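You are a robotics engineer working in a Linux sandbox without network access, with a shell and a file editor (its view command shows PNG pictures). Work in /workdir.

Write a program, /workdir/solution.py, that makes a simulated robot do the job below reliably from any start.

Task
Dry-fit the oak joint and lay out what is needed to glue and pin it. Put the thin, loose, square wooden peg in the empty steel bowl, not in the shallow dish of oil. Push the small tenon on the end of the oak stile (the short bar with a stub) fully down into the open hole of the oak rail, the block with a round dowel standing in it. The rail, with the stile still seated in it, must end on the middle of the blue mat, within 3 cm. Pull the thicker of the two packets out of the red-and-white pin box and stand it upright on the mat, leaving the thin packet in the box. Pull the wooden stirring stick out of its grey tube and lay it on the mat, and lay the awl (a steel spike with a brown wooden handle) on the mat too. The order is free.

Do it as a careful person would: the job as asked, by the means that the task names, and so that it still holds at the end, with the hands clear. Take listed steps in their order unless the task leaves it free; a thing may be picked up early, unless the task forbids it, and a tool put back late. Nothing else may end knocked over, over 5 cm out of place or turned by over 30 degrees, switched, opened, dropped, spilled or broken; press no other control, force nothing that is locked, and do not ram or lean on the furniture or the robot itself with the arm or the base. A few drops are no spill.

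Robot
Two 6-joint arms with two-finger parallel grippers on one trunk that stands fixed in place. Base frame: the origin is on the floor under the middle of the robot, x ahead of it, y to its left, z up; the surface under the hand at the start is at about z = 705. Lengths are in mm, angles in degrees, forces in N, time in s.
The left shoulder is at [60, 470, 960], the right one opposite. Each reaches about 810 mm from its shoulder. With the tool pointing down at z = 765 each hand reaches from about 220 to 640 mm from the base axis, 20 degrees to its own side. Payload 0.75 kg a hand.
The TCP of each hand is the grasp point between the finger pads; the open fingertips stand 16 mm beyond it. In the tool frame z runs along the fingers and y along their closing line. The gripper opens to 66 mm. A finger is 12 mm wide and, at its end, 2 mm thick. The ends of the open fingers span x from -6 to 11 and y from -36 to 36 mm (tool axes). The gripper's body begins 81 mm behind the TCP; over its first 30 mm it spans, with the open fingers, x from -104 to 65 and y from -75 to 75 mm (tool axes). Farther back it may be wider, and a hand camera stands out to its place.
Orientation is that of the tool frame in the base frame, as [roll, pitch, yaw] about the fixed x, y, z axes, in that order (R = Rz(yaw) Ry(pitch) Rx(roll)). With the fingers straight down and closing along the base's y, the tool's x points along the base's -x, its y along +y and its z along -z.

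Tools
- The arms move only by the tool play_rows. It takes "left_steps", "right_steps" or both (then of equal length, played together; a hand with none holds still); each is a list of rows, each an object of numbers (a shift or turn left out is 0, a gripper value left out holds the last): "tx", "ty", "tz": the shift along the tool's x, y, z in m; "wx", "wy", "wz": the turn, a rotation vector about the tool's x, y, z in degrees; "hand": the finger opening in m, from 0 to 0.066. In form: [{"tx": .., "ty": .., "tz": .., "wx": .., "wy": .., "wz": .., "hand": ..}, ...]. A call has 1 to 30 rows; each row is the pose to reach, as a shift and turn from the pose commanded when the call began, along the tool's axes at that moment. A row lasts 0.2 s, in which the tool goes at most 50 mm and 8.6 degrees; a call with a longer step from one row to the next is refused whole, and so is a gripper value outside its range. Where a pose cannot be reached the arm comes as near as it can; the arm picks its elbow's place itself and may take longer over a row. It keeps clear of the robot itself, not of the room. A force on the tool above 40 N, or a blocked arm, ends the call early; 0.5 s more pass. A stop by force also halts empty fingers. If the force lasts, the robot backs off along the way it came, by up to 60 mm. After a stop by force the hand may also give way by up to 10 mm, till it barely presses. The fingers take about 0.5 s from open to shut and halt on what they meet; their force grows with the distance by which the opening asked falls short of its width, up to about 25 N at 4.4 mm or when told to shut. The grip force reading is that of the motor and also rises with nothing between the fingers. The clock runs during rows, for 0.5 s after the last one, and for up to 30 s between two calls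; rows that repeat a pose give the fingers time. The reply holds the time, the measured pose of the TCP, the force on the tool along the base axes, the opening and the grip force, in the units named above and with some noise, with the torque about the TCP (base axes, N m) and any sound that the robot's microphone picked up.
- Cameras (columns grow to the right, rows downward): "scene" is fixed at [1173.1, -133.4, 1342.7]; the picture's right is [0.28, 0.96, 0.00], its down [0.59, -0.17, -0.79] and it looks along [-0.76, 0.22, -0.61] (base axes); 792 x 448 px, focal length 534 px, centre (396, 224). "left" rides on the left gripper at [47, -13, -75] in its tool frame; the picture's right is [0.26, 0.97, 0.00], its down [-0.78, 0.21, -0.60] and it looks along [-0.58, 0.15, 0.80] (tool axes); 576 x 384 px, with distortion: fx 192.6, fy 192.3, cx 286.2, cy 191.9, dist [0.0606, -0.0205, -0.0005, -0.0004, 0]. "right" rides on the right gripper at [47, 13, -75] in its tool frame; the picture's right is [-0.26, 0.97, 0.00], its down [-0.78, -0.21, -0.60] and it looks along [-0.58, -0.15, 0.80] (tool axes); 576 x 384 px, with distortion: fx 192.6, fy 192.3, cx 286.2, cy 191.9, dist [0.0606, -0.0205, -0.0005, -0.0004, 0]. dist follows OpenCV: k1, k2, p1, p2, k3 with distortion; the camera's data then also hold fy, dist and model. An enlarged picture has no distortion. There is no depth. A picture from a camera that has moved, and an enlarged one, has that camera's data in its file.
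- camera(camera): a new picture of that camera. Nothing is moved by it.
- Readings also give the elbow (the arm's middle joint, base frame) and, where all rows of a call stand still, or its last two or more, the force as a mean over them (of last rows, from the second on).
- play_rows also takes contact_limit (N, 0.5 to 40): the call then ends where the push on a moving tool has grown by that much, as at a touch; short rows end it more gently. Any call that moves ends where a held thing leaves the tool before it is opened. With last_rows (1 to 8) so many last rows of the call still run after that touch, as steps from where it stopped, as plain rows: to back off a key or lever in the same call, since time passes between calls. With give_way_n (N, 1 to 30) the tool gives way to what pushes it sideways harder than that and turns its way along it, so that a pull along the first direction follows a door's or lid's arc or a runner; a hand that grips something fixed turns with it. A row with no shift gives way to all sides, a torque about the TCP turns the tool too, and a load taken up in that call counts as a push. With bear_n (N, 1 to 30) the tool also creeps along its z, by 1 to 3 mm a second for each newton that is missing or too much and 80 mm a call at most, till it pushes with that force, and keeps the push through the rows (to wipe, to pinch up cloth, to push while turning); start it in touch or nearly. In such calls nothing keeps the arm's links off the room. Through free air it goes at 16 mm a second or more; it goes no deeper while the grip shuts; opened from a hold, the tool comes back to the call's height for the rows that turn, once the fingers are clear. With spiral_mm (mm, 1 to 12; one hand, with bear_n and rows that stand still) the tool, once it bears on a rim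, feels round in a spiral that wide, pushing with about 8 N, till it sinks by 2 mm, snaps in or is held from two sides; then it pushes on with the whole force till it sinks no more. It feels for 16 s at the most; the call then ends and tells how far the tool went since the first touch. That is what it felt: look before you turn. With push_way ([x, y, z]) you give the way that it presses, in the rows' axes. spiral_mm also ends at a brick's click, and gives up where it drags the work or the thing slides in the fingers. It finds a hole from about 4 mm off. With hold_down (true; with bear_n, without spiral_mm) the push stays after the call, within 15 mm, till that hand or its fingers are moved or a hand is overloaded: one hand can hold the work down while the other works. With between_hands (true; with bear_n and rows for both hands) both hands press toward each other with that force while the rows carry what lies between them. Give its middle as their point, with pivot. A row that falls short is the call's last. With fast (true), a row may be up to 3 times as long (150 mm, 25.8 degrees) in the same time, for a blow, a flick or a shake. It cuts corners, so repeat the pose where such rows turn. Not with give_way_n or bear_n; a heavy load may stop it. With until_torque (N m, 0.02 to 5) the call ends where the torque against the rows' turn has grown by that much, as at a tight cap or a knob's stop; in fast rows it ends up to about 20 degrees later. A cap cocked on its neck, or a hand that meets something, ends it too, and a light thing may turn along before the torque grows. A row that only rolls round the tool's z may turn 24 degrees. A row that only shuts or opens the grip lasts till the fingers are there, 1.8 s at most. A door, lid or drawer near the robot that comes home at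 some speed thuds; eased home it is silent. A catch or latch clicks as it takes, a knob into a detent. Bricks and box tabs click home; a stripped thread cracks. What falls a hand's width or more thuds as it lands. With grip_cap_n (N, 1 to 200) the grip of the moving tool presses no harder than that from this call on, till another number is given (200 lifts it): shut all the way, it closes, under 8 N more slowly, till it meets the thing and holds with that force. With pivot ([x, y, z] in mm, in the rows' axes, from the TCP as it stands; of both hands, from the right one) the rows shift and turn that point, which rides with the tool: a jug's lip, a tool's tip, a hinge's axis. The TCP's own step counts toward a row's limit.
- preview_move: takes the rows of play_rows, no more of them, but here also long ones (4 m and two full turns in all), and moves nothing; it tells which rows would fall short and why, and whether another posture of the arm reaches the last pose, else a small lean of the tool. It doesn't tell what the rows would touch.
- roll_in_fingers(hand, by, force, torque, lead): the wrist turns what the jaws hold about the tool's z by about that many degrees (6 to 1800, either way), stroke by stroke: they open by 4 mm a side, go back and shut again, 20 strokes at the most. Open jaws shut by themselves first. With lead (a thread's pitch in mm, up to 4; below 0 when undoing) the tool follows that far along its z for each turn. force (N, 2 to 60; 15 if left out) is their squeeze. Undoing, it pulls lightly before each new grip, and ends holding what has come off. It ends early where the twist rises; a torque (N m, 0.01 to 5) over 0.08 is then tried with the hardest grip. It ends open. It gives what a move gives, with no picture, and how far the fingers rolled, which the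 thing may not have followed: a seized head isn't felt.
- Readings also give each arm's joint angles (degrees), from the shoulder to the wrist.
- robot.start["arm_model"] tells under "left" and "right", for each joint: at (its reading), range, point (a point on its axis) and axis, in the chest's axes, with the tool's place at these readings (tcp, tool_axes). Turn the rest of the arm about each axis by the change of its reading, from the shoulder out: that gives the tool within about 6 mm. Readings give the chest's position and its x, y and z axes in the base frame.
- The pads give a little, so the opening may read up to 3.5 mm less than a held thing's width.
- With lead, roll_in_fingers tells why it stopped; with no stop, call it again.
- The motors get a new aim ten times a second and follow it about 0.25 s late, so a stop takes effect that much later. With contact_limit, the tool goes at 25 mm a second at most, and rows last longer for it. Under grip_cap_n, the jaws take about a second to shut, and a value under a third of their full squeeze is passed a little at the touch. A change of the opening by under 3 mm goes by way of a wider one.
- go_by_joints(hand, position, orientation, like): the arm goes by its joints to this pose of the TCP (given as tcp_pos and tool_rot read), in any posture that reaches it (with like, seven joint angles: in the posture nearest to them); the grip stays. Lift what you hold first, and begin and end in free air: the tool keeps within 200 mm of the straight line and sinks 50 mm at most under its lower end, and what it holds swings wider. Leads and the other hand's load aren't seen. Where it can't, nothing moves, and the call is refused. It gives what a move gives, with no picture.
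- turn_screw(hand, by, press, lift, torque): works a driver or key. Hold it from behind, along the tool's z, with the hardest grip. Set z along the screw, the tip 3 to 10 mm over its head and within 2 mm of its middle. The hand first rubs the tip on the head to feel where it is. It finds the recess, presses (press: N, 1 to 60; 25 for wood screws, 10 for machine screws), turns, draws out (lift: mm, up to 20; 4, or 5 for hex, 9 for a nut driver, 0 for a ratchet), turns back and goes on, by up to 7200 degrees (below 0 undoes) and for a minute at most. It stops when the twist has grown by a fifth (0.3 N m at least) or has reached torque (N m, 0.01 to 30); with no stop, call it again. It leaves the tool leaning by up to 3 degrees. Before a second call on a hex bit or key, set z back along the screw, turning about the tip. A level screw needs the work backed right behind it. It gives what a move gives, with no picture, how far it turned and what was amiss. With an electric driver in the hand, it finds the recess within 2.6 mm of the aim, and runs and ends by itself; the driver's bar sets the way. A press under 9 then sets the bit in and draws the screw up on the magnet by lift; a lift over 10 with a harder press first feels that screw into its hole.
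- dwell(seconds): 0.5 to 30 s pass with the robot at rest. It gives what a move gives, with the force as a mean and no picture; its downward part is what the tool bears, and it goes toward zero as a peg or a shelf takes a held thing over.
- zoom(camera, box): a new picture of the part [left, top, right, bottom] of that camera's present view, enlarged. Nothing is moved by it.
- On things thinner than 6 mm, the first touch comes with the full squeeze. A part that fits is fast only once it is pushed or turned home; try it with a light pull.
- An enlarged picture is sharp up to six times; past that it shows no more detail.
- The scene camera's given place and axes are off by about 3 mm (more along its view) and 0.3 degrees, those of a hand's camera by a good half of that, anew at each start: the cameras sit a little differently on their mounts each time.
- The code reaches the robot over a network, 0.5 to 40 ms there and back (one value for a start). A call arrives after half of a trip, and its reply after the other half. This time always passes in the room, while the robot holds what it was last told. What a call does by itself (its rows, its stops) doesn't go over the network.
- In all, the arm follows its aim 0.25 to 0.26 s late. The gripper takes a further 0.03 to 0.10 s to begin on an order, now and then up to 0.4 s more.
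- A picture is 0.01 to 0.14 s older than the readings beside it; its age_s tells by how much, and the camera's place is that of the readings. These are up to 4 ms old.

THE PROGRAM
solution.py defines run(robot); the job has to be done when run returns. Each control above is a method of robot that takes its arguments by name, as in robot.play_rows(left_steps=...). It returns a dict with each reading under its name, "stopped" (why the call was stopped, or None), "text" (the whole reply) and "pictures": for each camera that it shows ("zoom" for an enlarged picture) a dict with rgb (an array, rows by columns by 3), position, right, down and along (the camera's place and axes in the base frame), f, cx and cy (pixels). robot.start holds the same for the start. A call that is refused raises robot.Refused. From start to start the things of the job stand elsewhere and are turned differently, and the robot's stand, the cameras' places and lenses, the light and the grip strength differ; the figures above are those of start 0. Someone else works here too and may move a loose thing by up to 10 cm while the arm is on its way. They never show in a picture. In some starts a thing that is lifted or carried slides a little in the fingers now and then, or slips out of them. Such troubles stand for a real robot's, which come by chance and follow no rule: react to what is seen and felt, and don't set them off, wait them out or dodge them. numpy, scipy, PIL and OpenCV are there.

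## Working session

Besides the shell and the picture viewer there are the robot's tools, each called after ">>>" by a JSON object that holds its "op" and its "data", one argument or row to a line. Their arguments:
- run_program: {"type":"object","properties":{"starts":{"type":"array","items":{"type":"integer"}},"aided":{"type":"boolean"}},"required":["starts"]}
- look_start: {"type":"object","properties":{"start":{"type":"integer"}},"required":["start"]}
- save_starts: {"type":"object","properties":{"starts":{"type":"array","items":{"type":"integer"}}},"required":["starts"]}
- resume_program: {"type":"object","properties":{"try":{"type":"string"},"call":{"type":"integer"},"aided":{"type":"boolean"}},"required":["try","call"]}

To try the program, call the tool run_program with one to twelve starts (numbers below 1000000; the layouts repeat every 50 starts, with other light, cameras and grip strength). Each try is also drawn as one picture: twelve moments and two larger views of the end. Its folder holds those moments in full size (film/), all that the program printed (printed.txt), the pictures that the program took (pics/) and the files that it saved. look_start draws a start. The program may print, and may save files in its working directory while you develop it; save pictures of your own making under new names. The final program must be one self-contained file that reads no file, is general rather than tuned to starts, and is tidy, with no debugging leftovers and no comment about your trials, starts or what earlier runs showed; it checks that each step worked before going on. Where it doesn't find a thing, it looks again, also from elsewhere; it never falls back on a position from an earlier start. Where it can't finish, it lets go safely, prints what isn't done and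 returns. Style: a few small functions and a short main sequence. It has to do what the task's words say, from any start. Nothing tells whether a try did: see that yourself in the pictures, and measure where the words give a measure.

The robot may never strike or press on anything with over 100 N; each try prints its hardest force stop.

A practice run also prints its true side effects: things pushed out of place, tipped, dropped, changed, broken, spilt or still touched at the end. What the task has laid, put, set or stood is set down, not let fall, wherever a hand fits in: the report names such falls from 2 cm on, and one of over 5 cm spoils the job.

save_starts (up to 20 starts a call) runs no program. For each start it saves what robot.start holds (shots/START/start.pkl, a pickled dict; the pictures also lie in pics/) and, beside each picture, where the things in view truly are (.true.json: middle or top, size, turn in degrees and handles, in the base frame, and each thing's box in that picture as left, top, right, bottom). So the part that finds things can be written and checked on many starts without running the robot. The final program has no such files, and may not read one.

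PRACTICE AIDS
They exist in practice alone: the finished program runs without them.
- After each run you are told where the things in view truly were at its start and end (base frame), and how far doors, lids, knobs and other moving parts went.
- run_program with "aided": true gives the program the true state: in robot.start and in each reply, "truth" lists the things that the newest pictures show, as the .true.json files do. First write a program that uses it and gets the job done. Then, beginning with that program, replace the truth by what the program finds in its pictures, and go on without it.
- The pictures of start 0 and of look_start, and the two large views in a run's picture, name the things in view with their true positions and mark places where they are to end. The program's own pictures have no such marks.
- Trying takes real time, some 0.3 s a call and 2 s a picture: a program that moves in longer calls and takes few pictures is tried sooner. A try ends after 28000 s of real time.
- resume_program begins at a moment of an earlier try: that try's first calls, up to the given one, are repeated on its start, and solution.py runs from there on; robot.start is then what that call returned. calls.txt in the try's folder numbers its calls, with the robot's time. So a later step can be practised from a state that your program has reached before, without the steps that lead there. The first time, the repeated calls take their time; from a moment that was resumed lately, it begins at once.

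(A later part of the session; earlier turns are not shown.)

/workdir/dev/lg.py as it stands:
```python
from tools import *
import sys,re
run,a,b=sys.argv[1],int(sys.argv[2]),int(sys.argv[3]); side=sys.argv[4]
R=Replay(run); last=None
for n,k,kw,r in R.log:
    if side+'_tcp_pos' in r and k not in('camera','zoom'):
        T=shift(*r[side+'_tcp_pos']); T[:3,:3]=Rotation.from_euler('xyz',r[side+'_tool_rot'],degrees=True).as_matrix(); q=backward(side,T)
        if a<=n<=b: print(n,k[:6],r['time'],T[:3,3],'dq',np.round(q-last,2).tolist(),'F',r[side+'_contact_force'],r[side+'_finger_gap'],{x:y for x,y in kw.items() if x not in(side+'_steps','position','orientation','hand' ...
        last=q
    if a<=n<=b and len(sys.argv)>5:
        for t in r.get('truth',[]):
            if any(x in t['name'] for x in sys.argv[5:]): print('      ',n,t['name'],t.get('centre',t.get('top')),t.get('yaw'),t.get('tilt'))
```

```bash
cd /workdir/runs/012_start5; grep -v " look " dbg.txt | sed -n 1,400p | awk -F'[][ ]' '$2>=150' | cut -c1-220 | head -150
```

```text
[151 268s]   track stile 0.60/1.40 [ 556.1 -234.5  781.2] [-1.9  1.5  0.2] inhand [ -9.9   0.4  11.4   0.2 156.9  -0.5] 0.2s
[152 272s]     fingers 56 -> 56.1
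[153 274s]     slide right miss [0.6 1.1 1.8] [-0.4  0.1 -0.4] at [ 510.8 -190.8  810.6] lead [ 0.1 -3.  -0.3  0.3  0.4 -0.3] F [2.2, 0.9, -7.2] 
[154 275s]     fingers 66 -> 65.9
[156 275s]   track stile 0.53/1.70 [ 556.1 -234.6  781.8] [-1.9  1.4  0.8]  0.2s
[156 275s] GRIP packet left w 44 grace 0 [542.5  64.9 802.2] lean 45 toward 1 x -180 q [ 48.5  52.4  68.2 -52.   41.8  84.5] site [-32.4   0.   50.1] 0.8s
[158 287s]     travel right miss [-1.9  1.  -1.1] [-0.3 -0.3 -0.4] at [ 298.1 -469.  1038.9] lead [-0.3 -1.2  0.   0.2 -0.2  0.1] F [11.6, 1.0, 5.9] 
[160 294s]     travel left miss [-1.5 -0.6 -1.2] [ 0.1 -0.2  0.2] at [502.1  63.7 840. ] lead [ 0.  -0.4  0.3 -0.4 -0.5  0. ] F [3.8, -4.7, 4.9] 
[164 300s]     slide left miss [-0.1 -0.3 -0.4] [ 0.  -0.1  0.1] at [523.4  65.  821.6] lead [-0.2 -0.5 -0.7 -0.5 -0.6 -0. ] F [-13.6, 15.3, 4.7] 
[170 307s]     settle left miss [-0.5 -0.4 -0. ] [-0.1 -0.   0.1] at [522.9  64.8 822. ] lead [ 0.1 -0.3 -0.9 -0.2 -0.3 -0.1] F [-13.2, 15.5, 4.8] 
[171 308s]     slide left miss [-0.8  0.6 -0.8] [-0.1 -0.1 -0.1] at [542.4  66.  801.4] lead [-0.2 -0.2 -1.3  0.3 -0.1 -0.3] F [-13.7, 15.7, 5.6] 
[171 308s]     settle left miss [-0.8  0.6 -0.8] [-0.1 -0.1 -0.1] at [542.4  66.  801.4] lead [-0.2 -0.2 -1.3  0.3 -0.1 -0.3] F [-13.7, 15.7, 5.6] 
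[172 310s]     fingers 0 -> 43.6
[173 312s]     slide left miss [-0.3  2.1 -5.6] [ 0.4 -0.8  0.6] at [542.6  67.6 895.9] lead [-0.  -3.6 -0.9 -0.4 -0.1 -0.4] F [-0.6, 2.8, -11.8] 
[175 312s] PLACE packet True 1 [ 538.2 -108.9  752. ] -45 hand [514.3 -85.4 801.3] lean 45 toward -45 x 135 0.2s
[177 322s]     travel left miss [-0.4  3.6 -9.4] [ 0.1 -1.2  0.1] at [513.9 -81.8 846.9] lead [-0.  -0.9 -1.4 -0.4 -0.5  0.4] F [-21.2, 25.6, 0.6] 
[183 332s]     slide left miss [-2.2  1.6 -7.9] [ 0.1 -0.8 -0.1] at [512.3 -84.  807.3] lead [ 0.1 -1.  -0.4  0.  -0.5  0. ] F [-3.9, 5.4, 3.6] 
[190 340s] PRINT the left arm was stopped: stopped in row 1 (left hand): the force on the tool passed its limit at 40 N (the readings are from after the stop); the commanded pose is now the measured one
[191 341s]     slide left miss [-0.9  1.8 -7.8] [ 0. -1. -0.] at [511.4 -81.7 835.4] lead [ 0.1 -4.1 -0.6 -0.2 -0.4  0.2] F [-2.1, 3.4, -11.3] 
[191 341s] PLACE packet True 1 [ 528.5 -108.4  752. ] -60 hand [511.8 -79.9 801.2] lean 45 toward -60 x 120 0.2s
[193 343s] PRINT the left arm was stopped: stopped in row 3 (left hand): the force on the tool passed its limit at 40 N (the readings are from after the stop); the commanded pose is now the measured one
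[194 345s]     slide left miss [-0.9  3.3 -8.4] [ 0.  -1.2  0.3] at [507.4 -74.2 859.9] lead [ 0.1 -3.8 -1.2  0.2 -0.3 -0.3] F [-2.6, 3.5, -11.8] 
[194 345s] PLACE packet True 1 [ 528.5 -108.4  752. ] -60 hand [511.8 -79.9 801.2] lean 45 toward -60 x 120 0.2s
[195 346s]     travel left miss [-0.   1.6 -0.1] [ 0.2 -0.4 -0.2] at [511.7 -78.3 856.1] lead [-0.1 -2.8 -0.   0.7 -0.6 -0.4] F [19.2, -20.1, -4.0] 
[201 356s]     slide left miss [-1.5  2.4 -5.8] [-0.2 -0.5 -0. ] at [510.5 -77.8 809.6] lead [-0.1 -0.6 -1.6 -0.  -0.1  0.3] F [-17.8, 17.6, 4.3] 
[204 360s]     settle left miss [ 0.2 -0.3 -1.1] [ 0.  -0.3  0.2] at [512.2 -80.6 812.2] lead [ 0.1 -0.8 -1.2  0.3 -0.3 -0.2] F [-23.5, 24.6, 1.2] 
[205 362s]     slide left miss [-0.7 -0.4  0.9] [0.  0.3 0.1] at [511.3 -80.7 801.2] lead [-0.  -0.2 -0.4 -0.   0.3 -0. ] F [7.4, -7.1, 7.8] 
[206 364s]     fingers 60 -> 59.8
[207 366s]     slide left miss [ 0.7 -0.3  3.7] [ 0.1  0.4 -0. ] at [492.7 -47.6 844.3] lead [-0.1 -3.   0.2  0.2 -0.3 -0.2] F [18.6, -17.5, -7.0] 
[208 367s]     fingers 66 -> 65.5
[210 367s] GRIP stick left w 16 grace 0 [420.2 191.3 845.1] lean 51 toward 3 x 3 q [ 53.2  23.3 119.7 -82.8  40.6 -53. ] site [-35.4  -0.  -17.4] 0.9s
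[212 379s]     travel left miss [-1.3 -1.4 -2.6] [-0.1  0.5  0. ] at [376.5 187.8 877.5] lead [ 0.  -0.3  0.4 -0.4 -0.1  0.2] F [1.0, -3.8, 6.6] 
[216 385s]     slide left miss [-1.  -0.5 -2.6] [0.2 0.4 0.2] at [398.5 190.2 860.3] lead [-0.2 -0.2 -0.9 -0.3  0.  -0.2] F [-9.0, 10.5, 4.7] 
[218 385s]   track stick 0.57/1.32 [432.7 191.7 807.5] [-2.3  1.7 -0.5]  0.2s
[221 392s]     settle left miss [-0.6  0.   0.6] [-0.1  0.1  0.1] at [399.  190.7 863.6] lead [ 0.1 -0.9  0.5 -0.3  0.1  0.1] F [4.3, -4.3, 1.9] 
[222 393s]     slide left miss [-0.4 -0.4 -2.2] [-0.1  0.6 -0. ] at [420.8 190.9 843.1] lead [-0.2 -0.2 -0.6 -1.2 -0.1  0.9] F [-9.2, 10.1, 5.3] 
[224 395s]     settle left miss [-0.5  0.8  0.1] [-0.  0.  0.] at [420.7 192.1 845.4] lead [ 0.2 -2.3  0.3 -0.1  0.2 -0.2] F [9.9, -9.3, -8.8] 
[225 396s]     fingers 0 -> 14.8
[226 400s]     slide left miss [-0.1  1.3  0.4] [0.2 0.1 0.4] at [442.2 193.1 979.3] lead [-0.  -1.9 -1.  -0.2  0.3 -0.2] F [-0.7, 1.6, -9.4] 
[228 400s] PLACE stick False 1 [320. -90. 708.] -90 hand [319.9 -55.2 726.5] lean 29 toward -89 x 89 0.4s
[230 410s]     travel left miss [-0.4  0.2 -1.3] [ 0.2  0.  -0.1] at [319.6 -55.1 780.2] lead [ 0.2 -0.4  0.2  0.1 -0.3  0.2] F [2.9, -5.9, 4.5] 
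[236 419s]     slide left miss [ 0.9  1.1 -0.2] [ 0.3 -0.3 -0.1] at [320.9 -55.  741.6] lead [-0.2 -0.3 -0.9  1.1 -0.3 -0.9] F [-9.8, 15.3, 7.5] 
[240 423s]     settle left miss [-0.4 -0.5 -0.4] [-0.6 -0.2  0.2] at [319.5 -57.2 740.2] lead [ 0.3 -0.5 -0.8 -0.1 -0.2  0.2] F [-10.5, 16.5, 6.2] 
[241 425s]     slide left miss [-1.1 -1.6  0.5] [-0.   0.1 -0.1] at [318.9 -58.3 728. ] lead [ 0.1 -0.4 -0.2  0.1 -0.3 -0.2] F [-2.8, 7.7, 6.2] 
[242 427s]     fingers 32 -> 31.7
[243 429s]     slide left miss [ 1.5 -1.   3.5] [ 0.2  0.2 -0.3] at [320.5 -32.4 779.5] lead [-0.1 -2.8  0.4  0.2 -0.  -0.3] F [8.8, -15.8, -8.5] 
[244 430s]     fingers 66 -> 65.9
[246 430s] GRIP stick right w 16 grace 0 [ 318.8 -142.9  721.9] lean 0 toward 28 x -90 q [ 50.   37.6 104.8   4.6  36.5 -39.9] site [51.  0. 14.] 0.3s
[248 440s]     travel left miss [-0.4 -0.7  1.2] [-0.1  0.3 -0.3] at [ 299.6  469.3 1041.2] lead [-0.  -1.   0.1 -0.3  0.1  0.3] F [12.1, -1.6, 4.6] 
[250 446s]     travel right miss [-2.6 -0.5 -1.5] [ 0.4 -0.4  0.2] at [ 316.2 -143.5  775.4] lead [-0.  -0.3  0.1  0.  -0.6 -0.1] F [2.8, 2.0, 4.9] 
[254 451s]     slide right miss [-0.9 -0.8 -1.4] [ 0.3 -0.   0.2] at [ 317.9 -144.   748.4] lead [-0.1 -0.2 -0.3 -0.4 -0.5  0.4] F [-3.6, -3.3, 5.1] 
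[260 458s]     settle right miss [-1.4 -0.2 -1.9] [0.2 0.1 0.2] at [ 317.4 -143.4  747.9] lead [-0.2 -2.4  0.  -0.7 -0.2  0.6] F [9.1, 10.3, -7.9] 
[261 460s]     slide right miss [ 1.  -0.9  0.7] [-0.1 -0.2  0. ] at [ 319.8 -144.   722.5] lead [-0.1 -0.  -0.8 -0.3 -0.6  0.4] F [-8.9, -9.9, 8.6] 
[262 461s]     settle right miss [ 0.8 -0.6  0.6] [ 0.  -0.   0.3] at [ 319.6 -143.8  722.3] lead [ 0.3  0.  -0.5  0.1 -0.8  0.4] F [-2.4, -7.7, 12.4] 
[264 462s] PRINT the right arm was stopped: stopped in row 1 (right hand): the force on the tool passed its limit at 40 N (the readings are from after the stop); the commanded pose is now the measured one
[265 464s]     slide right miss [ 1.4 -0.   3.1] [-0.5  0.2  0. ] at [ 320.1 -143.   765.2] lead [ 0.1 -2.2  0.   0.1  0.3  0.1] F [8.3, 10.3, -7.5] 
[265 464s] GRIP stick right w 16 grace 0 [ 318.8 -143.2  721.8] lean 0 toward 29 x -90 q [ 50.   37.6 104.9   4.5  36.3 -40. ] site [51.  0. 14.] 0.3s
[266 466s]     travel right miss [0.5 0.5 2.8] [-0.1  0.2  0.1] at [ 319.3 -142.7  779.6] lead [ 0.2 -2.3 -0.5 -0.   0.1  0.3] F [-0.9, -1.1, -9.4] 
[270 471s]     slide right miss [-0.1  1.6  0.5] [-0.1  0.  -0. ] at [ 318.7 -141.5  750.2] lead [ 0.1 -0.2  0.1 -0.  -0.5 -0. ] F [1.0, 0.0, 4.6] 
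[272 471s]     settle right miss [0.5 0.5 0.7] [-0.1 -0.1 -0.1] at [ 319.3 -142.6  750.3] lead [ 0.2 -0.2 -0.   0.1 -0.5 -0.1] F [1.0, 0.0, 4.6] 
[273 476s]     slide right miss [0.3 2.3 0.6] [-0.1  0.   0. ] at [ 319.1 -140.7  722.2] lead [-0.1 -0.2 -0.4  0.2 -0.7 -0.4] F [-9.3, -10.8, 8.8] 
[275 477s]     settle right miss [0.3 2.2 0.7] [-0.2  0.3  0. ] at [ 319.1 -140.8  722.3] lead [-0.5 -1.4  0.7  0.4 -0.4 -0.7] F [7.1, 12.2, -3.5] 
[276 478s]     fingers 0 -> 14.9
[277 482s]     slide right miss [ 3.  -0.8  3.2] [-0.4  0.3 -0.5] at [ 321.1 -144.5  860.3] lead [ 0.1 -2.3 -0.7 -0.   0.1 -0. ] F [-1.0, -0.6, -8.2] 
[279 482s] PLACE stick True 1 [ 578.7 -298.7  712. ] -150 hand [ 534.9 -323.8  726.5] lean 1 toward 42 x -150 0.1s
[281 491s]     travel right miss [-0.  -3.6  0.3] [-0.3 -0.   0.2] at [ 534.9 -327.4  781.7] lead [ 0.2 -0.3  0.1  0.2 -0.3  0.3] F [4.0, 2.0, 5.1] 
[287 500s]     slide right miss [ 0.7 -0.5 -0.4] [ 0.1  0.1 -0.2] at [ 536.3 -324.5  738.6] lead [ 0.3 -0.4 -0.8  0.1 -0.2  0.2] F [-15.1, -4.1, 6.5] 
[292 506s]     settle right miss [0.4 0.  1. ] [-0.  -0.2 -0. ] at [ 536.  -323.9  737.7] lead [-0.1 -2.8 -0.6  0.2  0.1  0.1] F [-3.0, 1.0, -8.3] 
[293 507s]     slide right miss [ 0.3 -0.   0.8] [ 0.2 -0.2  0.1] at [ 535.9 -323.9  724.4] lead [-0.1 -0.4 -0.2  0.1 -0.8  0.1] F [-13.1, -2.7, 8.5] 
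[294 508s]     fingers 32 -> 31.7
[295 510s]     slide right miss [0.2 0.9 3.7] [-0.1  0.6 -0.1] at [ 537.5 -326.1  783.1] lead [ 0.1 -2.4 -0.5 -0.   0.5 -0.1] F [9.6, 1.8, -7.6] 
[296 511s]     fingers 66 -> 65.8
[298 511s] GRIP awl left w 37 grace 0 [635.6 255.8 730.8] lean 19 toward -13 x -138 q [20.3 58.6 59.9 -1.  42.5 61.7] site [-37.9  -2.1   8. ] 2.6s
[299 521s]     travel right miss [-1.   0.5 -0.4] [ 0.2 -0.1  0.3] at [ 299.  -469.5 1039.6] lead [-0.5 -1.2  0.1  0.   0.1  0.1] F [11.8, 1.0, 3.0] 
[301 527s]     travel left miss [-1.2 -3.2 -1.5] [ 0.1 -0.3 -0.2] at [617.  256.6 781.3] lead [-0.1 -0.7  0.5 -0.5 -0.6  0.3] F [6.4, -1.9, 4.0] 
[304 527s]   track awl 0.60/2.63 [608.4 230.3 720.1] [-1.6  1.3 -0.9]  0.3s
[305 533s]     slide left miss [-0.8 -1.4 -2.2] [-0.1 -0.1 -0.3] at [626.1 256.4 755. ] lead [-0.3 -0.6 -1.  -0.7 -0.2  0.6] F [-21.9, 7.6, 5.1] 
[307 533s]   track awl 0.58/1.74 [608.4 230.4 720.1] [-1.6  1.4 -0.9]  0.2s
[311 540s]     settle left miss [-0.1 -1.4  0.7] [-0.3  0.   0.1] at [626.9 256.5 757.9] lead [-0.3 -2.1 -1.  -0.7  0.4  0.4] F [-12.3, 3.9, -3.9] 
[312 541s]     slide left miss [-0.3 -1.4 -1.5] [-0.  -0.  -0.4] at [635.5 254.4 729.3] lead [-0.4 -0.7 -0.8 -0.7 -0.2  0.1] F [-24.6, 8.2, 8.6] 
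[314 543s]     settle left miss [1.1 0.3 1.7] [-0.2  0.   0.2] at [636.9 256.1 732.4] lead [-0.3 -3.2  0.3 -0.3 -0.3  0.1] F [26.2, -10.2, -9.9] 
[315 544s]     fingers 0 -> 35.0
[316 546s]     slide left miss [-1.2 -0.4 -0.1] [-0.2 -0.2 -0. ] at [634.  256.4 782.2] lead [-0.2 -3.1 -0.4 -0.3  0.5  0.2] F [18.9, -6.4, -7.6] 
[318 546s]   track awl 0.54/1.56 [605.7 230.3 770. ] [-1.3  1.3 -1. ] inhand [ -39.1   -2.6   10.1 -164.7   -2.1   11. ] 0.2s
[318 546s] PLACE awl False 1 [350.  -60.  720.1] 180 hand [388.3 -57.4 732.9] lean 19 toward -52 x -178 0.9s
[320 556s]     travel left miss [-5.4 -1.6 -1.5] [-0.1 -0.3 -0.7] at [382.9 -59.1 786.3] lead [-0.3 -0.3 -0.3 -0.4 -0.   0.2] F [2.9, -3.9, 4.1] 
[322 556s]   track awl 0.62/0.95 [345.4 -61.3 772.4] [-2.6  1.7  2.4] inhand [ -38.2   -2.6   10.1 -164.8   -1.6   10.5] 0.2s
[325 556s]   track awl 0.57/1.65 [344.8 -61.  770.7] [-2.2  2.   1.7] inhand [ -38.2   -2.7   10.1 -164.8   -1.3   10. ] 0.4s
[326 567s]     slide left miss [-2.4 -0.7 -1.2] [ 0.1 -0.5 -0.1] at [385.  -58.  745.6] lead [-0.4 -0.6 -0.7 -0.4 -0.6  0.2] F [-13.9, 21.5, 4.5] 
[328 567s]   track awl 0.60/0.94 [347.7 -60.5 733.2] [-3.3  1.5  1.2] inhand [ -38.2   -2.7   10.1 -164.7   -1.2    9.6] 0.2s
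[332 573s]     settle left miss [-1.4 -1.5  1.3] [-0.3 -0.3  0.2] at [386.  -58.8 746. ] lead [-0.2 -3.6  0.5 -0.5 -0.5  0. ] F [12.4, -20.3, -10.0] 
[333 575s]     slide left miss [-1.2 -0.5  1.8] [-0.3 -0.  -0. ] at [386.2 -57.8 733.6] lead [-0.3 -0.1 -0.8 -0.6 -0.2  0.2] F [-13.7, 21.4, 9.4] 
[334 577s]     fingers 53 -> 52.7
[335 579s]     slide left miss [ 1.2 -1.9  4.1] [-0.2  0.3 -0.2] at [377.3 -45.3 790. ] lead [-0.  -3.2  0.7 -0.6 -0.1  0.3] F [14.2, -20.9, -7.6] 
[336 580s]     fingers 66 -> 65.6
[338 580s] GRIP awl right w 37 grace 0 [387.3 -58.9 727.1] lean 12 toward 0 x -180 q [53.4 48.8 80.1 -8.6 44.1 61.8] site [-38.5   0.    4.3] 0.8s
[340 591s]     travel left miss [ 0.3 -1.5  0.5] [-0.2 -0.1 -0.4] at [ 300.3  468.5 1040.5] lead [-0.3 -1.4  0.2 -0.2  0.1  0.1] F [10.7, -0.7, 4.3] 
[342 598s]     travel right miss [-1.8  1.  -1.6] [-0.2 -0.2  0.2] at [374.5 -58.  779.4] lead [-0.1 -0.6  0.4 -0.2 -0.5  0.2] F [2.4, 2.6, 3.9] 
[346 604s]     slide right miss [1.8 1.1 0.2] [ 0.3  0.1 -0.1] at [383.5 -57.9 754.7] lead [-0.  -0.4 -0.5 -0.2 -0.4  0.2] F [-9.7, -12.6, 5.7] 
[352 611s]     settle right miss [ 1.1  0.4 -1.6] [0.2 0.  0.2] at [382.8 -58.6 752.9] lead [-0.1 -2.8  0.4 -0.1 -0.2 -0.2] F [8.9, 14.9, -6.7] 
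[353 613s]     slide right miss [ 0.2  1.  -0. ] [-0. -0. -0.] at [387.5 -58.1 727. ] lead [-0.2 -0.5 -0.5 -0.2 -0.6  0.1] F [-9.4, -11.6, 5.9] 
[353 613s]     settle right miss [ 0.2  1.  -0. ] [-0. -0. -0.] at [387.5 -58.1 727. ] lead [-0.2 -0.5 -0.5 -0.2 -0.6  0.1] F [-9.4, -11.6, 5.9] 
[354 614s]     fingers 0 -> 34.2
[355 616s]     slide right miss [-0.5 -1.5  3.6] [ 0.1 -0.2  0.2] at [388.4 -58.2 780.4] lead [-0.  -2.5 -0.3 -0.3 -0.1  0.3] F [0.3, 2.5, -6.8] 
[355 616s] PRINT the awl has slipped out of the fingers
[359 624s]     travel right miss [-1.4  1.3  0.7] [ 0.1  0.1 -0.2] at [ 298.6 -468.7 1040.7] lead [-0.4 -1.1  0.1  0.1  0.1 -0.7] F [10.7, -0.6, 4.0] 
[363 624s]   best awl 0.68 [357.4 -72.4 720.1] -177 2.2s [-3.6  4.6  1.1]
[363 624s] GRIP awl right w 37 grace 0 [395.6 -71.3 727. ] lean 14 toward 36 x -178 q [49.7 45.1 88.4 -2.  32.3 52.2] site [-38.5   0.6   4.3] 0.8s
[365 639s]     travel right miss [-0.5  1.3  0. ] [-0.1 -0.   0.1] at [384.5 -77.6 780.5] lead [-0.  -0.4  0.5  0.  -0.6 -0. ] F [2.1, 3.2, 5.3] 
[368 639s]   track awl 0.56/2.33 [357.5 -72.4 720.1] [-3.5  4.6  1.1]  0.3s
[369 646s]     slide right miss [1.4 1.1 0.2] [ 0.2  0.1 -0.1] at [391.6 -74.1 754.4] lead [-0.1 -0.4 -0.5  0.  -0.4 -0.1] F [-9.5, -10.0, 5.2] 
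[371 646s]   track awl 0.56/1.04 [357.6 -72.4 720.1] [-3.4  4.6  1.1]  0.3s
[373 652s]     settle right miss [-0.5 -0.6 -0.6] [-0.1 -0.  -0. ] at [389.8 -75.7 753.6] lead [-0.  -0.3 -0.2  0.2  0.2 -0.3] F [-0.2, 0.4, 5.0] 
[374 653s]     slide right miss [1.5 0.8 0.7] [-0.   0.   0.1] at [397.1 -70.5 727.7] lead [-0.1 -0.4 -0.3 -0.2 -0.7 -0.1] F [-10.2, -11.3, 10.1] 
[376 655s]     settle right miss [ 0.1 -0.5  0.6] [-0.   0.1  0.6] at [395.7 -71.7 727.6] lead [ 0.2 -0.4 -0.4  0.3  0.3  0.4] F [-4.3, -5.7, 4.9] 
[377 656s]     fingers 0 -> 34.2
[378 658s]     slide right miss [-0.8 -1.6 -0. ] [-0.2 -0.2  0.1] at [394.  -73.6 777.4] lead [ 0.2 -2.9 -0.   0.2 -0.2 -0.2] F [2.8, 3.4, -9.9] 
[380 658s]   track awl 0.47/0.80 [355.  -74.3 770. ] [-3.   3.7  1. ] inhand [-39.4   0.6   4.2 172.1   0.3 -11.1] 0.2s
[380 658s] PLACE awl True 1 [ 598.4 -339.2  724.1] -165 hand [ 636.3 -329.8  731. ] lean 14 toward 49 x -166 0.4s
[382 668s]     travel right miss [-1.8 -2.9 -0.8] [ 0.2 -0.3 -0.1] at [ 634.5 -332.7  785.2] lead [ 0.  -0.5  0.1  0.2 -0.7 -0.1] F [5.4, 0.6, 3.2] 
[384 668s]   track awl 0.49/0.69 [ 596.5 -341.5  779.4] [-3.5  2.5  0.4] inhand [-39.5   0.6   4.2 172.1   0.6 -11.4] 0.2s
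[388 679s]     slide right miss [-2.8 -0.3 -3. ] [ 0.1 -0.7 -0.3] at [ 633.5 -330.   742. ] lead [ 0.1 -0.6 -0.3  0.2 -0.8 -0.4] F [-20.1, -4.8, 4.5] 
[390 679s]   track awl 0.46/0.69 [ 595.5 -339.5  736.3] [-3.5  2.5  0.3] inhand [-39.5   0.5   4.2 172.    0.9 -11.7] 0.2s
[394 687s]     settle right miss [-0.4  0.2 -0.6] [-0.1 -0.1  0.2] at [ 635.8 -329.6  742.4] lead [ 0.1 -2.9 -0.5  0.4 -0.5 -0.2] F [7.4, 0.4, -7.6] 
[395 688s]     slide right miss [3.3 1.3 1.5] [-0.1  0.7  0.3] at [ 639.5 -328.5  731.5] lead [-0.1 -0.6 -0.4  0.4 -0.1 -0. ] F [-7.3, -2.1, 4.8] 
[396 689s]     fingers 53 -> 53.6
[397 691s]     slide right miss [-0.1 -0.8  3.3] [-0.1  0.4  0. ] at [ 629.7 -339.3  787.7] lead [-0.1 -2.7 -0.3 -0.1  0.5 -0.3] F [21.0, 3.9, -6.7] 
[398 692s]     fingers 66 -> 65.9
[400 692s]   track awl 0.49/0.85 [ 601.7 -339.6  724.1] [-3.3  2.4  1.1]  0.2s
[401 701s]     travel right miss [-1.3 -0.1 -1. ] [0.1 0.  0.3] at [ 298.7 -470.1 1039. ] lead [-0.3 -1.1 -0.  -0.1  0.2  0.2] F [10.7, 0.4, 3.4] 
[405 701s]   track stile 0.47/2.59 [ 555.8 -235.2  782.2] [-2.2 -0.2  1.2]  0.4s
[405 701s]   track awl 0.55/1.02 [ 601.7 -339.4  724.1] [-3.3  2.6  1.1]  0.4s
[405 701s] PRINT calls 405 sim 700.6 cpu 332
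```

```bash
cd /workdir/dev; export OMP_NUM_THREADS=1 OPENBLAS_NUM_THREADS=1; python3 lg.py 012_start5 176 205 left | cut -c1-260; echo; python3 lg.py 012_start5 259 266 right | cut -c1-260; python3 lg.py 012_start5 350 363 right awl | cut -c1-260
```

```text
176 play_r 320.9 [510.7 -65.3 899.8] dq [2.47, 7.04, -14.08, 35.89, -14.61, -61.25] F [-18.4, 23.0, -1.7] 43.6 {}  []
177 play_r 321.9 [522.3 -76.9 848.9] dq [-0.17, 8.5, -6.65, -0.08, -1.75, 0.07] F [-21.2, 25.6, 0.6] 43.6 {}  []
183 play_r 331.9 [519.4 -79.7 809.1] dq [0.45, 3.74, 0.46, -1.87, -4.17, 2.15] F [-3.9, 5.4, 3.6] 43.6 {}  []
186 play_r 336.1 [520.1 -79.2 807.8] dq [-0.14, 0.13, 0.0, 0.5, -0.19, -0.39] F [-12.5, 15.4, -2.6] 43.6 {}  []
187 play_r 336.9 [522.7 -81.3 812.5] dq [-0.0, 0.04, -0.54, -0.56, -0.44, -0.06] F [7.0, -7.9, -10.3] 43.6 {}  []
188 play_r 337.6 [519.6 -79.8 809.9] dq [0.04, -0.17, 0.34, 0.82, 0.85, 0.06] F [11.1, -13.4, -10.9] 43.6 {}  []
189 play_r 338.8 [520.7 -81.1 812.7] dq [0.07, -0.15, 0.12, -0.76, -0.69, 0.13] F [0.7, -0.8, -0.9] 43.6 {} stopped in row 1 (left hand): the force on the tool passed its limit at 40 N (the readings are from after the stop); the commanded pose is now the measu
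190 go_by_ 339.6 [519.1 -79.1 804.2] dq [0.0, 0.61, -0.03, 0.1, 0.42, -0.03] F [3.0, -3.3, 5.2] 43.6 {}  ['stops so far: 1, the hardest at 40 N']
191 play_r 340.9 [517.7 -77.7 836.4] dq [-0.06, -3.15, -0.55, 1.61, 4.61, -1.81] F [-2.1, 3.4, -11.3] 43.6 {}  ['stops so far: 1, the hardest at 40 N']
192 play_r 342.3 [516.8 -75.8 842.5] dq [-1.02, -1.32, 1.42, 6.51, -0.42, -9.62] F [-11.7, 14.2, -0.3] 43.6 {} stopped in row 3 (left hand): the force on the tool passed its limit at 40 N (the readings are from after the stop); the commanded pose is now the me
193 go_by_ 343.1 [514.7 -73.7 829.9] dq [0.08, 0.95, -0.01, -0.35, 0.36, 0.22] F [-2.9, 2.3, 1.9] 43.6 {}  ['stops so far: 2, the hardest at 40 N']
194 play_r 344.6 [513.2 -70.8 861.5] dq [-0.14, -2.72, -1.36, 0.56, 5.27, -0.42] F [-2.6, 3.5, -11.8] 43.6 {}  ['stops so far: 2, the hardest at 40 N']
195 play_r 346.3 [519.1 -74.4 859.4] dq [-2.81, -0.11, 3.05, 18.04, -6.15, -25.05] F [19.2, -20.1, -4.0] 43.6 {}  ['stops so far: 2, the hardest at 40 N']
201 play_r 356.0 [518.1 -73.9 813.4] dq [-0.11, 4.33, 0.18, 3.12, -3.37, -3.16] F [-17.8, 17.6, 4.3] 43.6 {}  ['stops so far: 2, the hardest at 40 N']
204 play_r 360.3 [519.3 -77.4 816.1] dq [0.18, 0.56, -1.52, -0.84, 0.51, 1.16] F [-23.5, 24.6, 1.2] 43.6 {}  ['stops so far: 2, the hardest at 40 N']
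205 play_r 361.6 [518.8 -77.3 805.1] dq [0.05, 0.72, 1.06, 1.47, -2.27, -1.65] F [7.4, -7.1, 7.8] 43.6 {}  ['stops so far: 2, the hardest at 40 N']

259 play_r 457.5 [ 318.5 -143.4  749.7] dq [0.04, 0.64, -0.02, 0.7, -0.01, -0.62] F [-1.6, -2.0, 3.9] 32.0 {}  ['stops so far: 2, the hardest at 40 N']
260 play_r 458.2 [ 319.1 -144.2  749.2] dq [-0.05, -0.07, 0.28, -0.23, -0.48, 0.01] F [9.1, 10.3, -7.9] 32.0 {}  ['stops so far: 2, the hardest at 40 N']
261 play_r 460.0 [ 322.1 -145.1  724.1] dq [-0.13, 3.82, -0.76, -0.62, -3.01, 0.52] F [-8.9, -9.9, 8.6] 32.3 {}  ['stops so far: 2, the hardest at 40 N']
262 play_r 460.7 [ 322.  -144.8  724. ] dq [-0.06, 0.0, 0.03, 0.36, -0.11, -0.66] F [-2.4, -7.7, 12.4] 32.2 {}  ['stops so far: 2, the hardest at 40 N']
263 play_r 461.5 [ 321.  -143.9  723.9] dq [0.18, 0.03, -0.03, 0.0, 0.01, -0.12] F [4.7, 5.8, 0.8] 26.0 {} stopped in row 1 (right hand): the force on the tool passed its limit at 40 N (the readings are from after the stop); the commanded pose is now the measu
264 go_by_ 462.3 [ 321.  -143.9  723.8] dq [-0.07, 0.01, 0.01, 0.24, -0.03, -0.27] F [-0.1, -0.8, 8.1] 25.9 {}  ['stops so far: 3, the hardest at 40 N']
265 play_r 463.8 [ 321.3 -143.6  766.5] dq [-0.05, -6.24, 0.69, -0.36, 5.12, 0.2] F [8.3, 10.3, -7.5] 25.9 {}  ['stops so far: 3, the hardest at 40 N']
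266 play_r 465.5 [ 320.1 -143.   780.8] dq [0.03, -1.87, -0.23, 0.25, 2.32, 0.46] F [-0.9, -1.1, -9.4] 65.7 {}  ['stops so far: 3, the hardest at 40 N']
350 play_r 609.4 [381.6 -60.6 755.7] dq [-0.02, 0.17, -0.29, 0.19, 0.52, -0.15] F [-10.5, -13.5, 2.7] 52.9 {}  ['stops so far: 3, the hardest at 40 N']
       350 marking awl [352.0, -59.0, 725.0] 90.0 9
351 play_r 610.1 [381.8 -61.1 752.9] dq [-0.06, 0.35, -0.08, 0.03, -0.15, -0.05] F [-5.6, -6.1, 5.4] 52.9 {}  ['stops so far: 3, the hardest at 40 N']
       351 marking awl [352.0, -59.0, 725.0] 90.0 9
352 play_r 610.8 [383.3 -60.5 752.9] dq [-0.12, 0.02, 0.01, 0.04, -0.44, -0.55] F [8.9, 14.9, -6.7] 52.9 {}  ['stops so far: 3, the hardest at 40 N']
       352 marking awl [352.0, -59.0, 725.0] 90.0 9
353 play_r 612.6 [388.5 -60.1 727.3] dq [-0.39, 3.78, -1.75, -0.43, -1.83, 0.52] F [-9.4, -11.6, 5.9] 52.9 {}  ['stops so far: 3, the hardest at 40 N']
       353 marking awl [352.0, -59.0, 725.0] 90.0 9
354 play_r 613.9 [390.1 -58.9 727.1] dq [-0.01, 0.08, -0.05, -0.3, -0.54, 0.48] F [-3.0, -3.1, 4.0] 34.2 {}  ['stops so far: 3, the hardest at 40 N']
       354 marking awl [353.0, -58.0, 724.0] 91.0 7
355 play_r 616.0 [388.9 -59.9 780.3] dq [-0.16, -6.54, 0.84, 1.51, 5.59, -2.25] F [0.3, 2.5, -6.8] 0.0 {}  ['stops so far: 3, the hardest at 40 N']
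       355 marking awl [361.0, -78.0, 723.0] 97.0 50
356 play_r 616.7 [389.1 -60.1 782.5] dq [0.02, -0.34, 0.2, -0.17, -0.04, 0.2] F [-1.4, -3.2, 1.9] 0.0 {} stopped in row 1 (right hand): the held thing left the tool; the commanded pose is now the measured one ['stops so far: 3, the hardest at 40 N', 'stopped i
       356 marking awl [361.0, -77.0, 723.0] 97.0 45
357 go_by_ 617.5 [388.4 -60.8 778.8] dq [0.01, 0.42, -0.04, 0.0, -0.04, -0.04] F [-0.4, -0.8, 3.9] 0.0 {}  ['stops so far: 3, the hardest at 40 N']
       357 marking awl [361.0, -77.0, 723.0] 97.0 45
358 play_r 622.3 [ 369.3 -394.7 1023.2] dq [-40.77, -51.57, 26.41, 9.21, 29.99, -46.49] F [12.2, 3.8, 3.3] 0.0 {}  ['stops so far: 3, the hardest at 40 N']
       358 marking awl [361.0, -77.0, 723.0] 97.0 45
359 play_r 624.0 [ 299.2 -459.3 1038.5] dq [-14.01, -14.31, 10.18, 3.03, 5.81, -15.11] F [10.7, -0.6, 4.0] 0.0 {}  ['stops so far: 3, the hardest at 40 N']
       359 marking awl [361.0, -77.0, 723.0] 97.0 45
       360 marking awl [361.0, -77.0, 723.0] 97.0 45
       361 marking awl [361.0, -77.0, 723.0] 97.0 45
       362 marking awl [361.0, -77.0, 723.0] 97.0 45
       363 marking awl [361.0, -77.0, 723.0] 97.0 45
```

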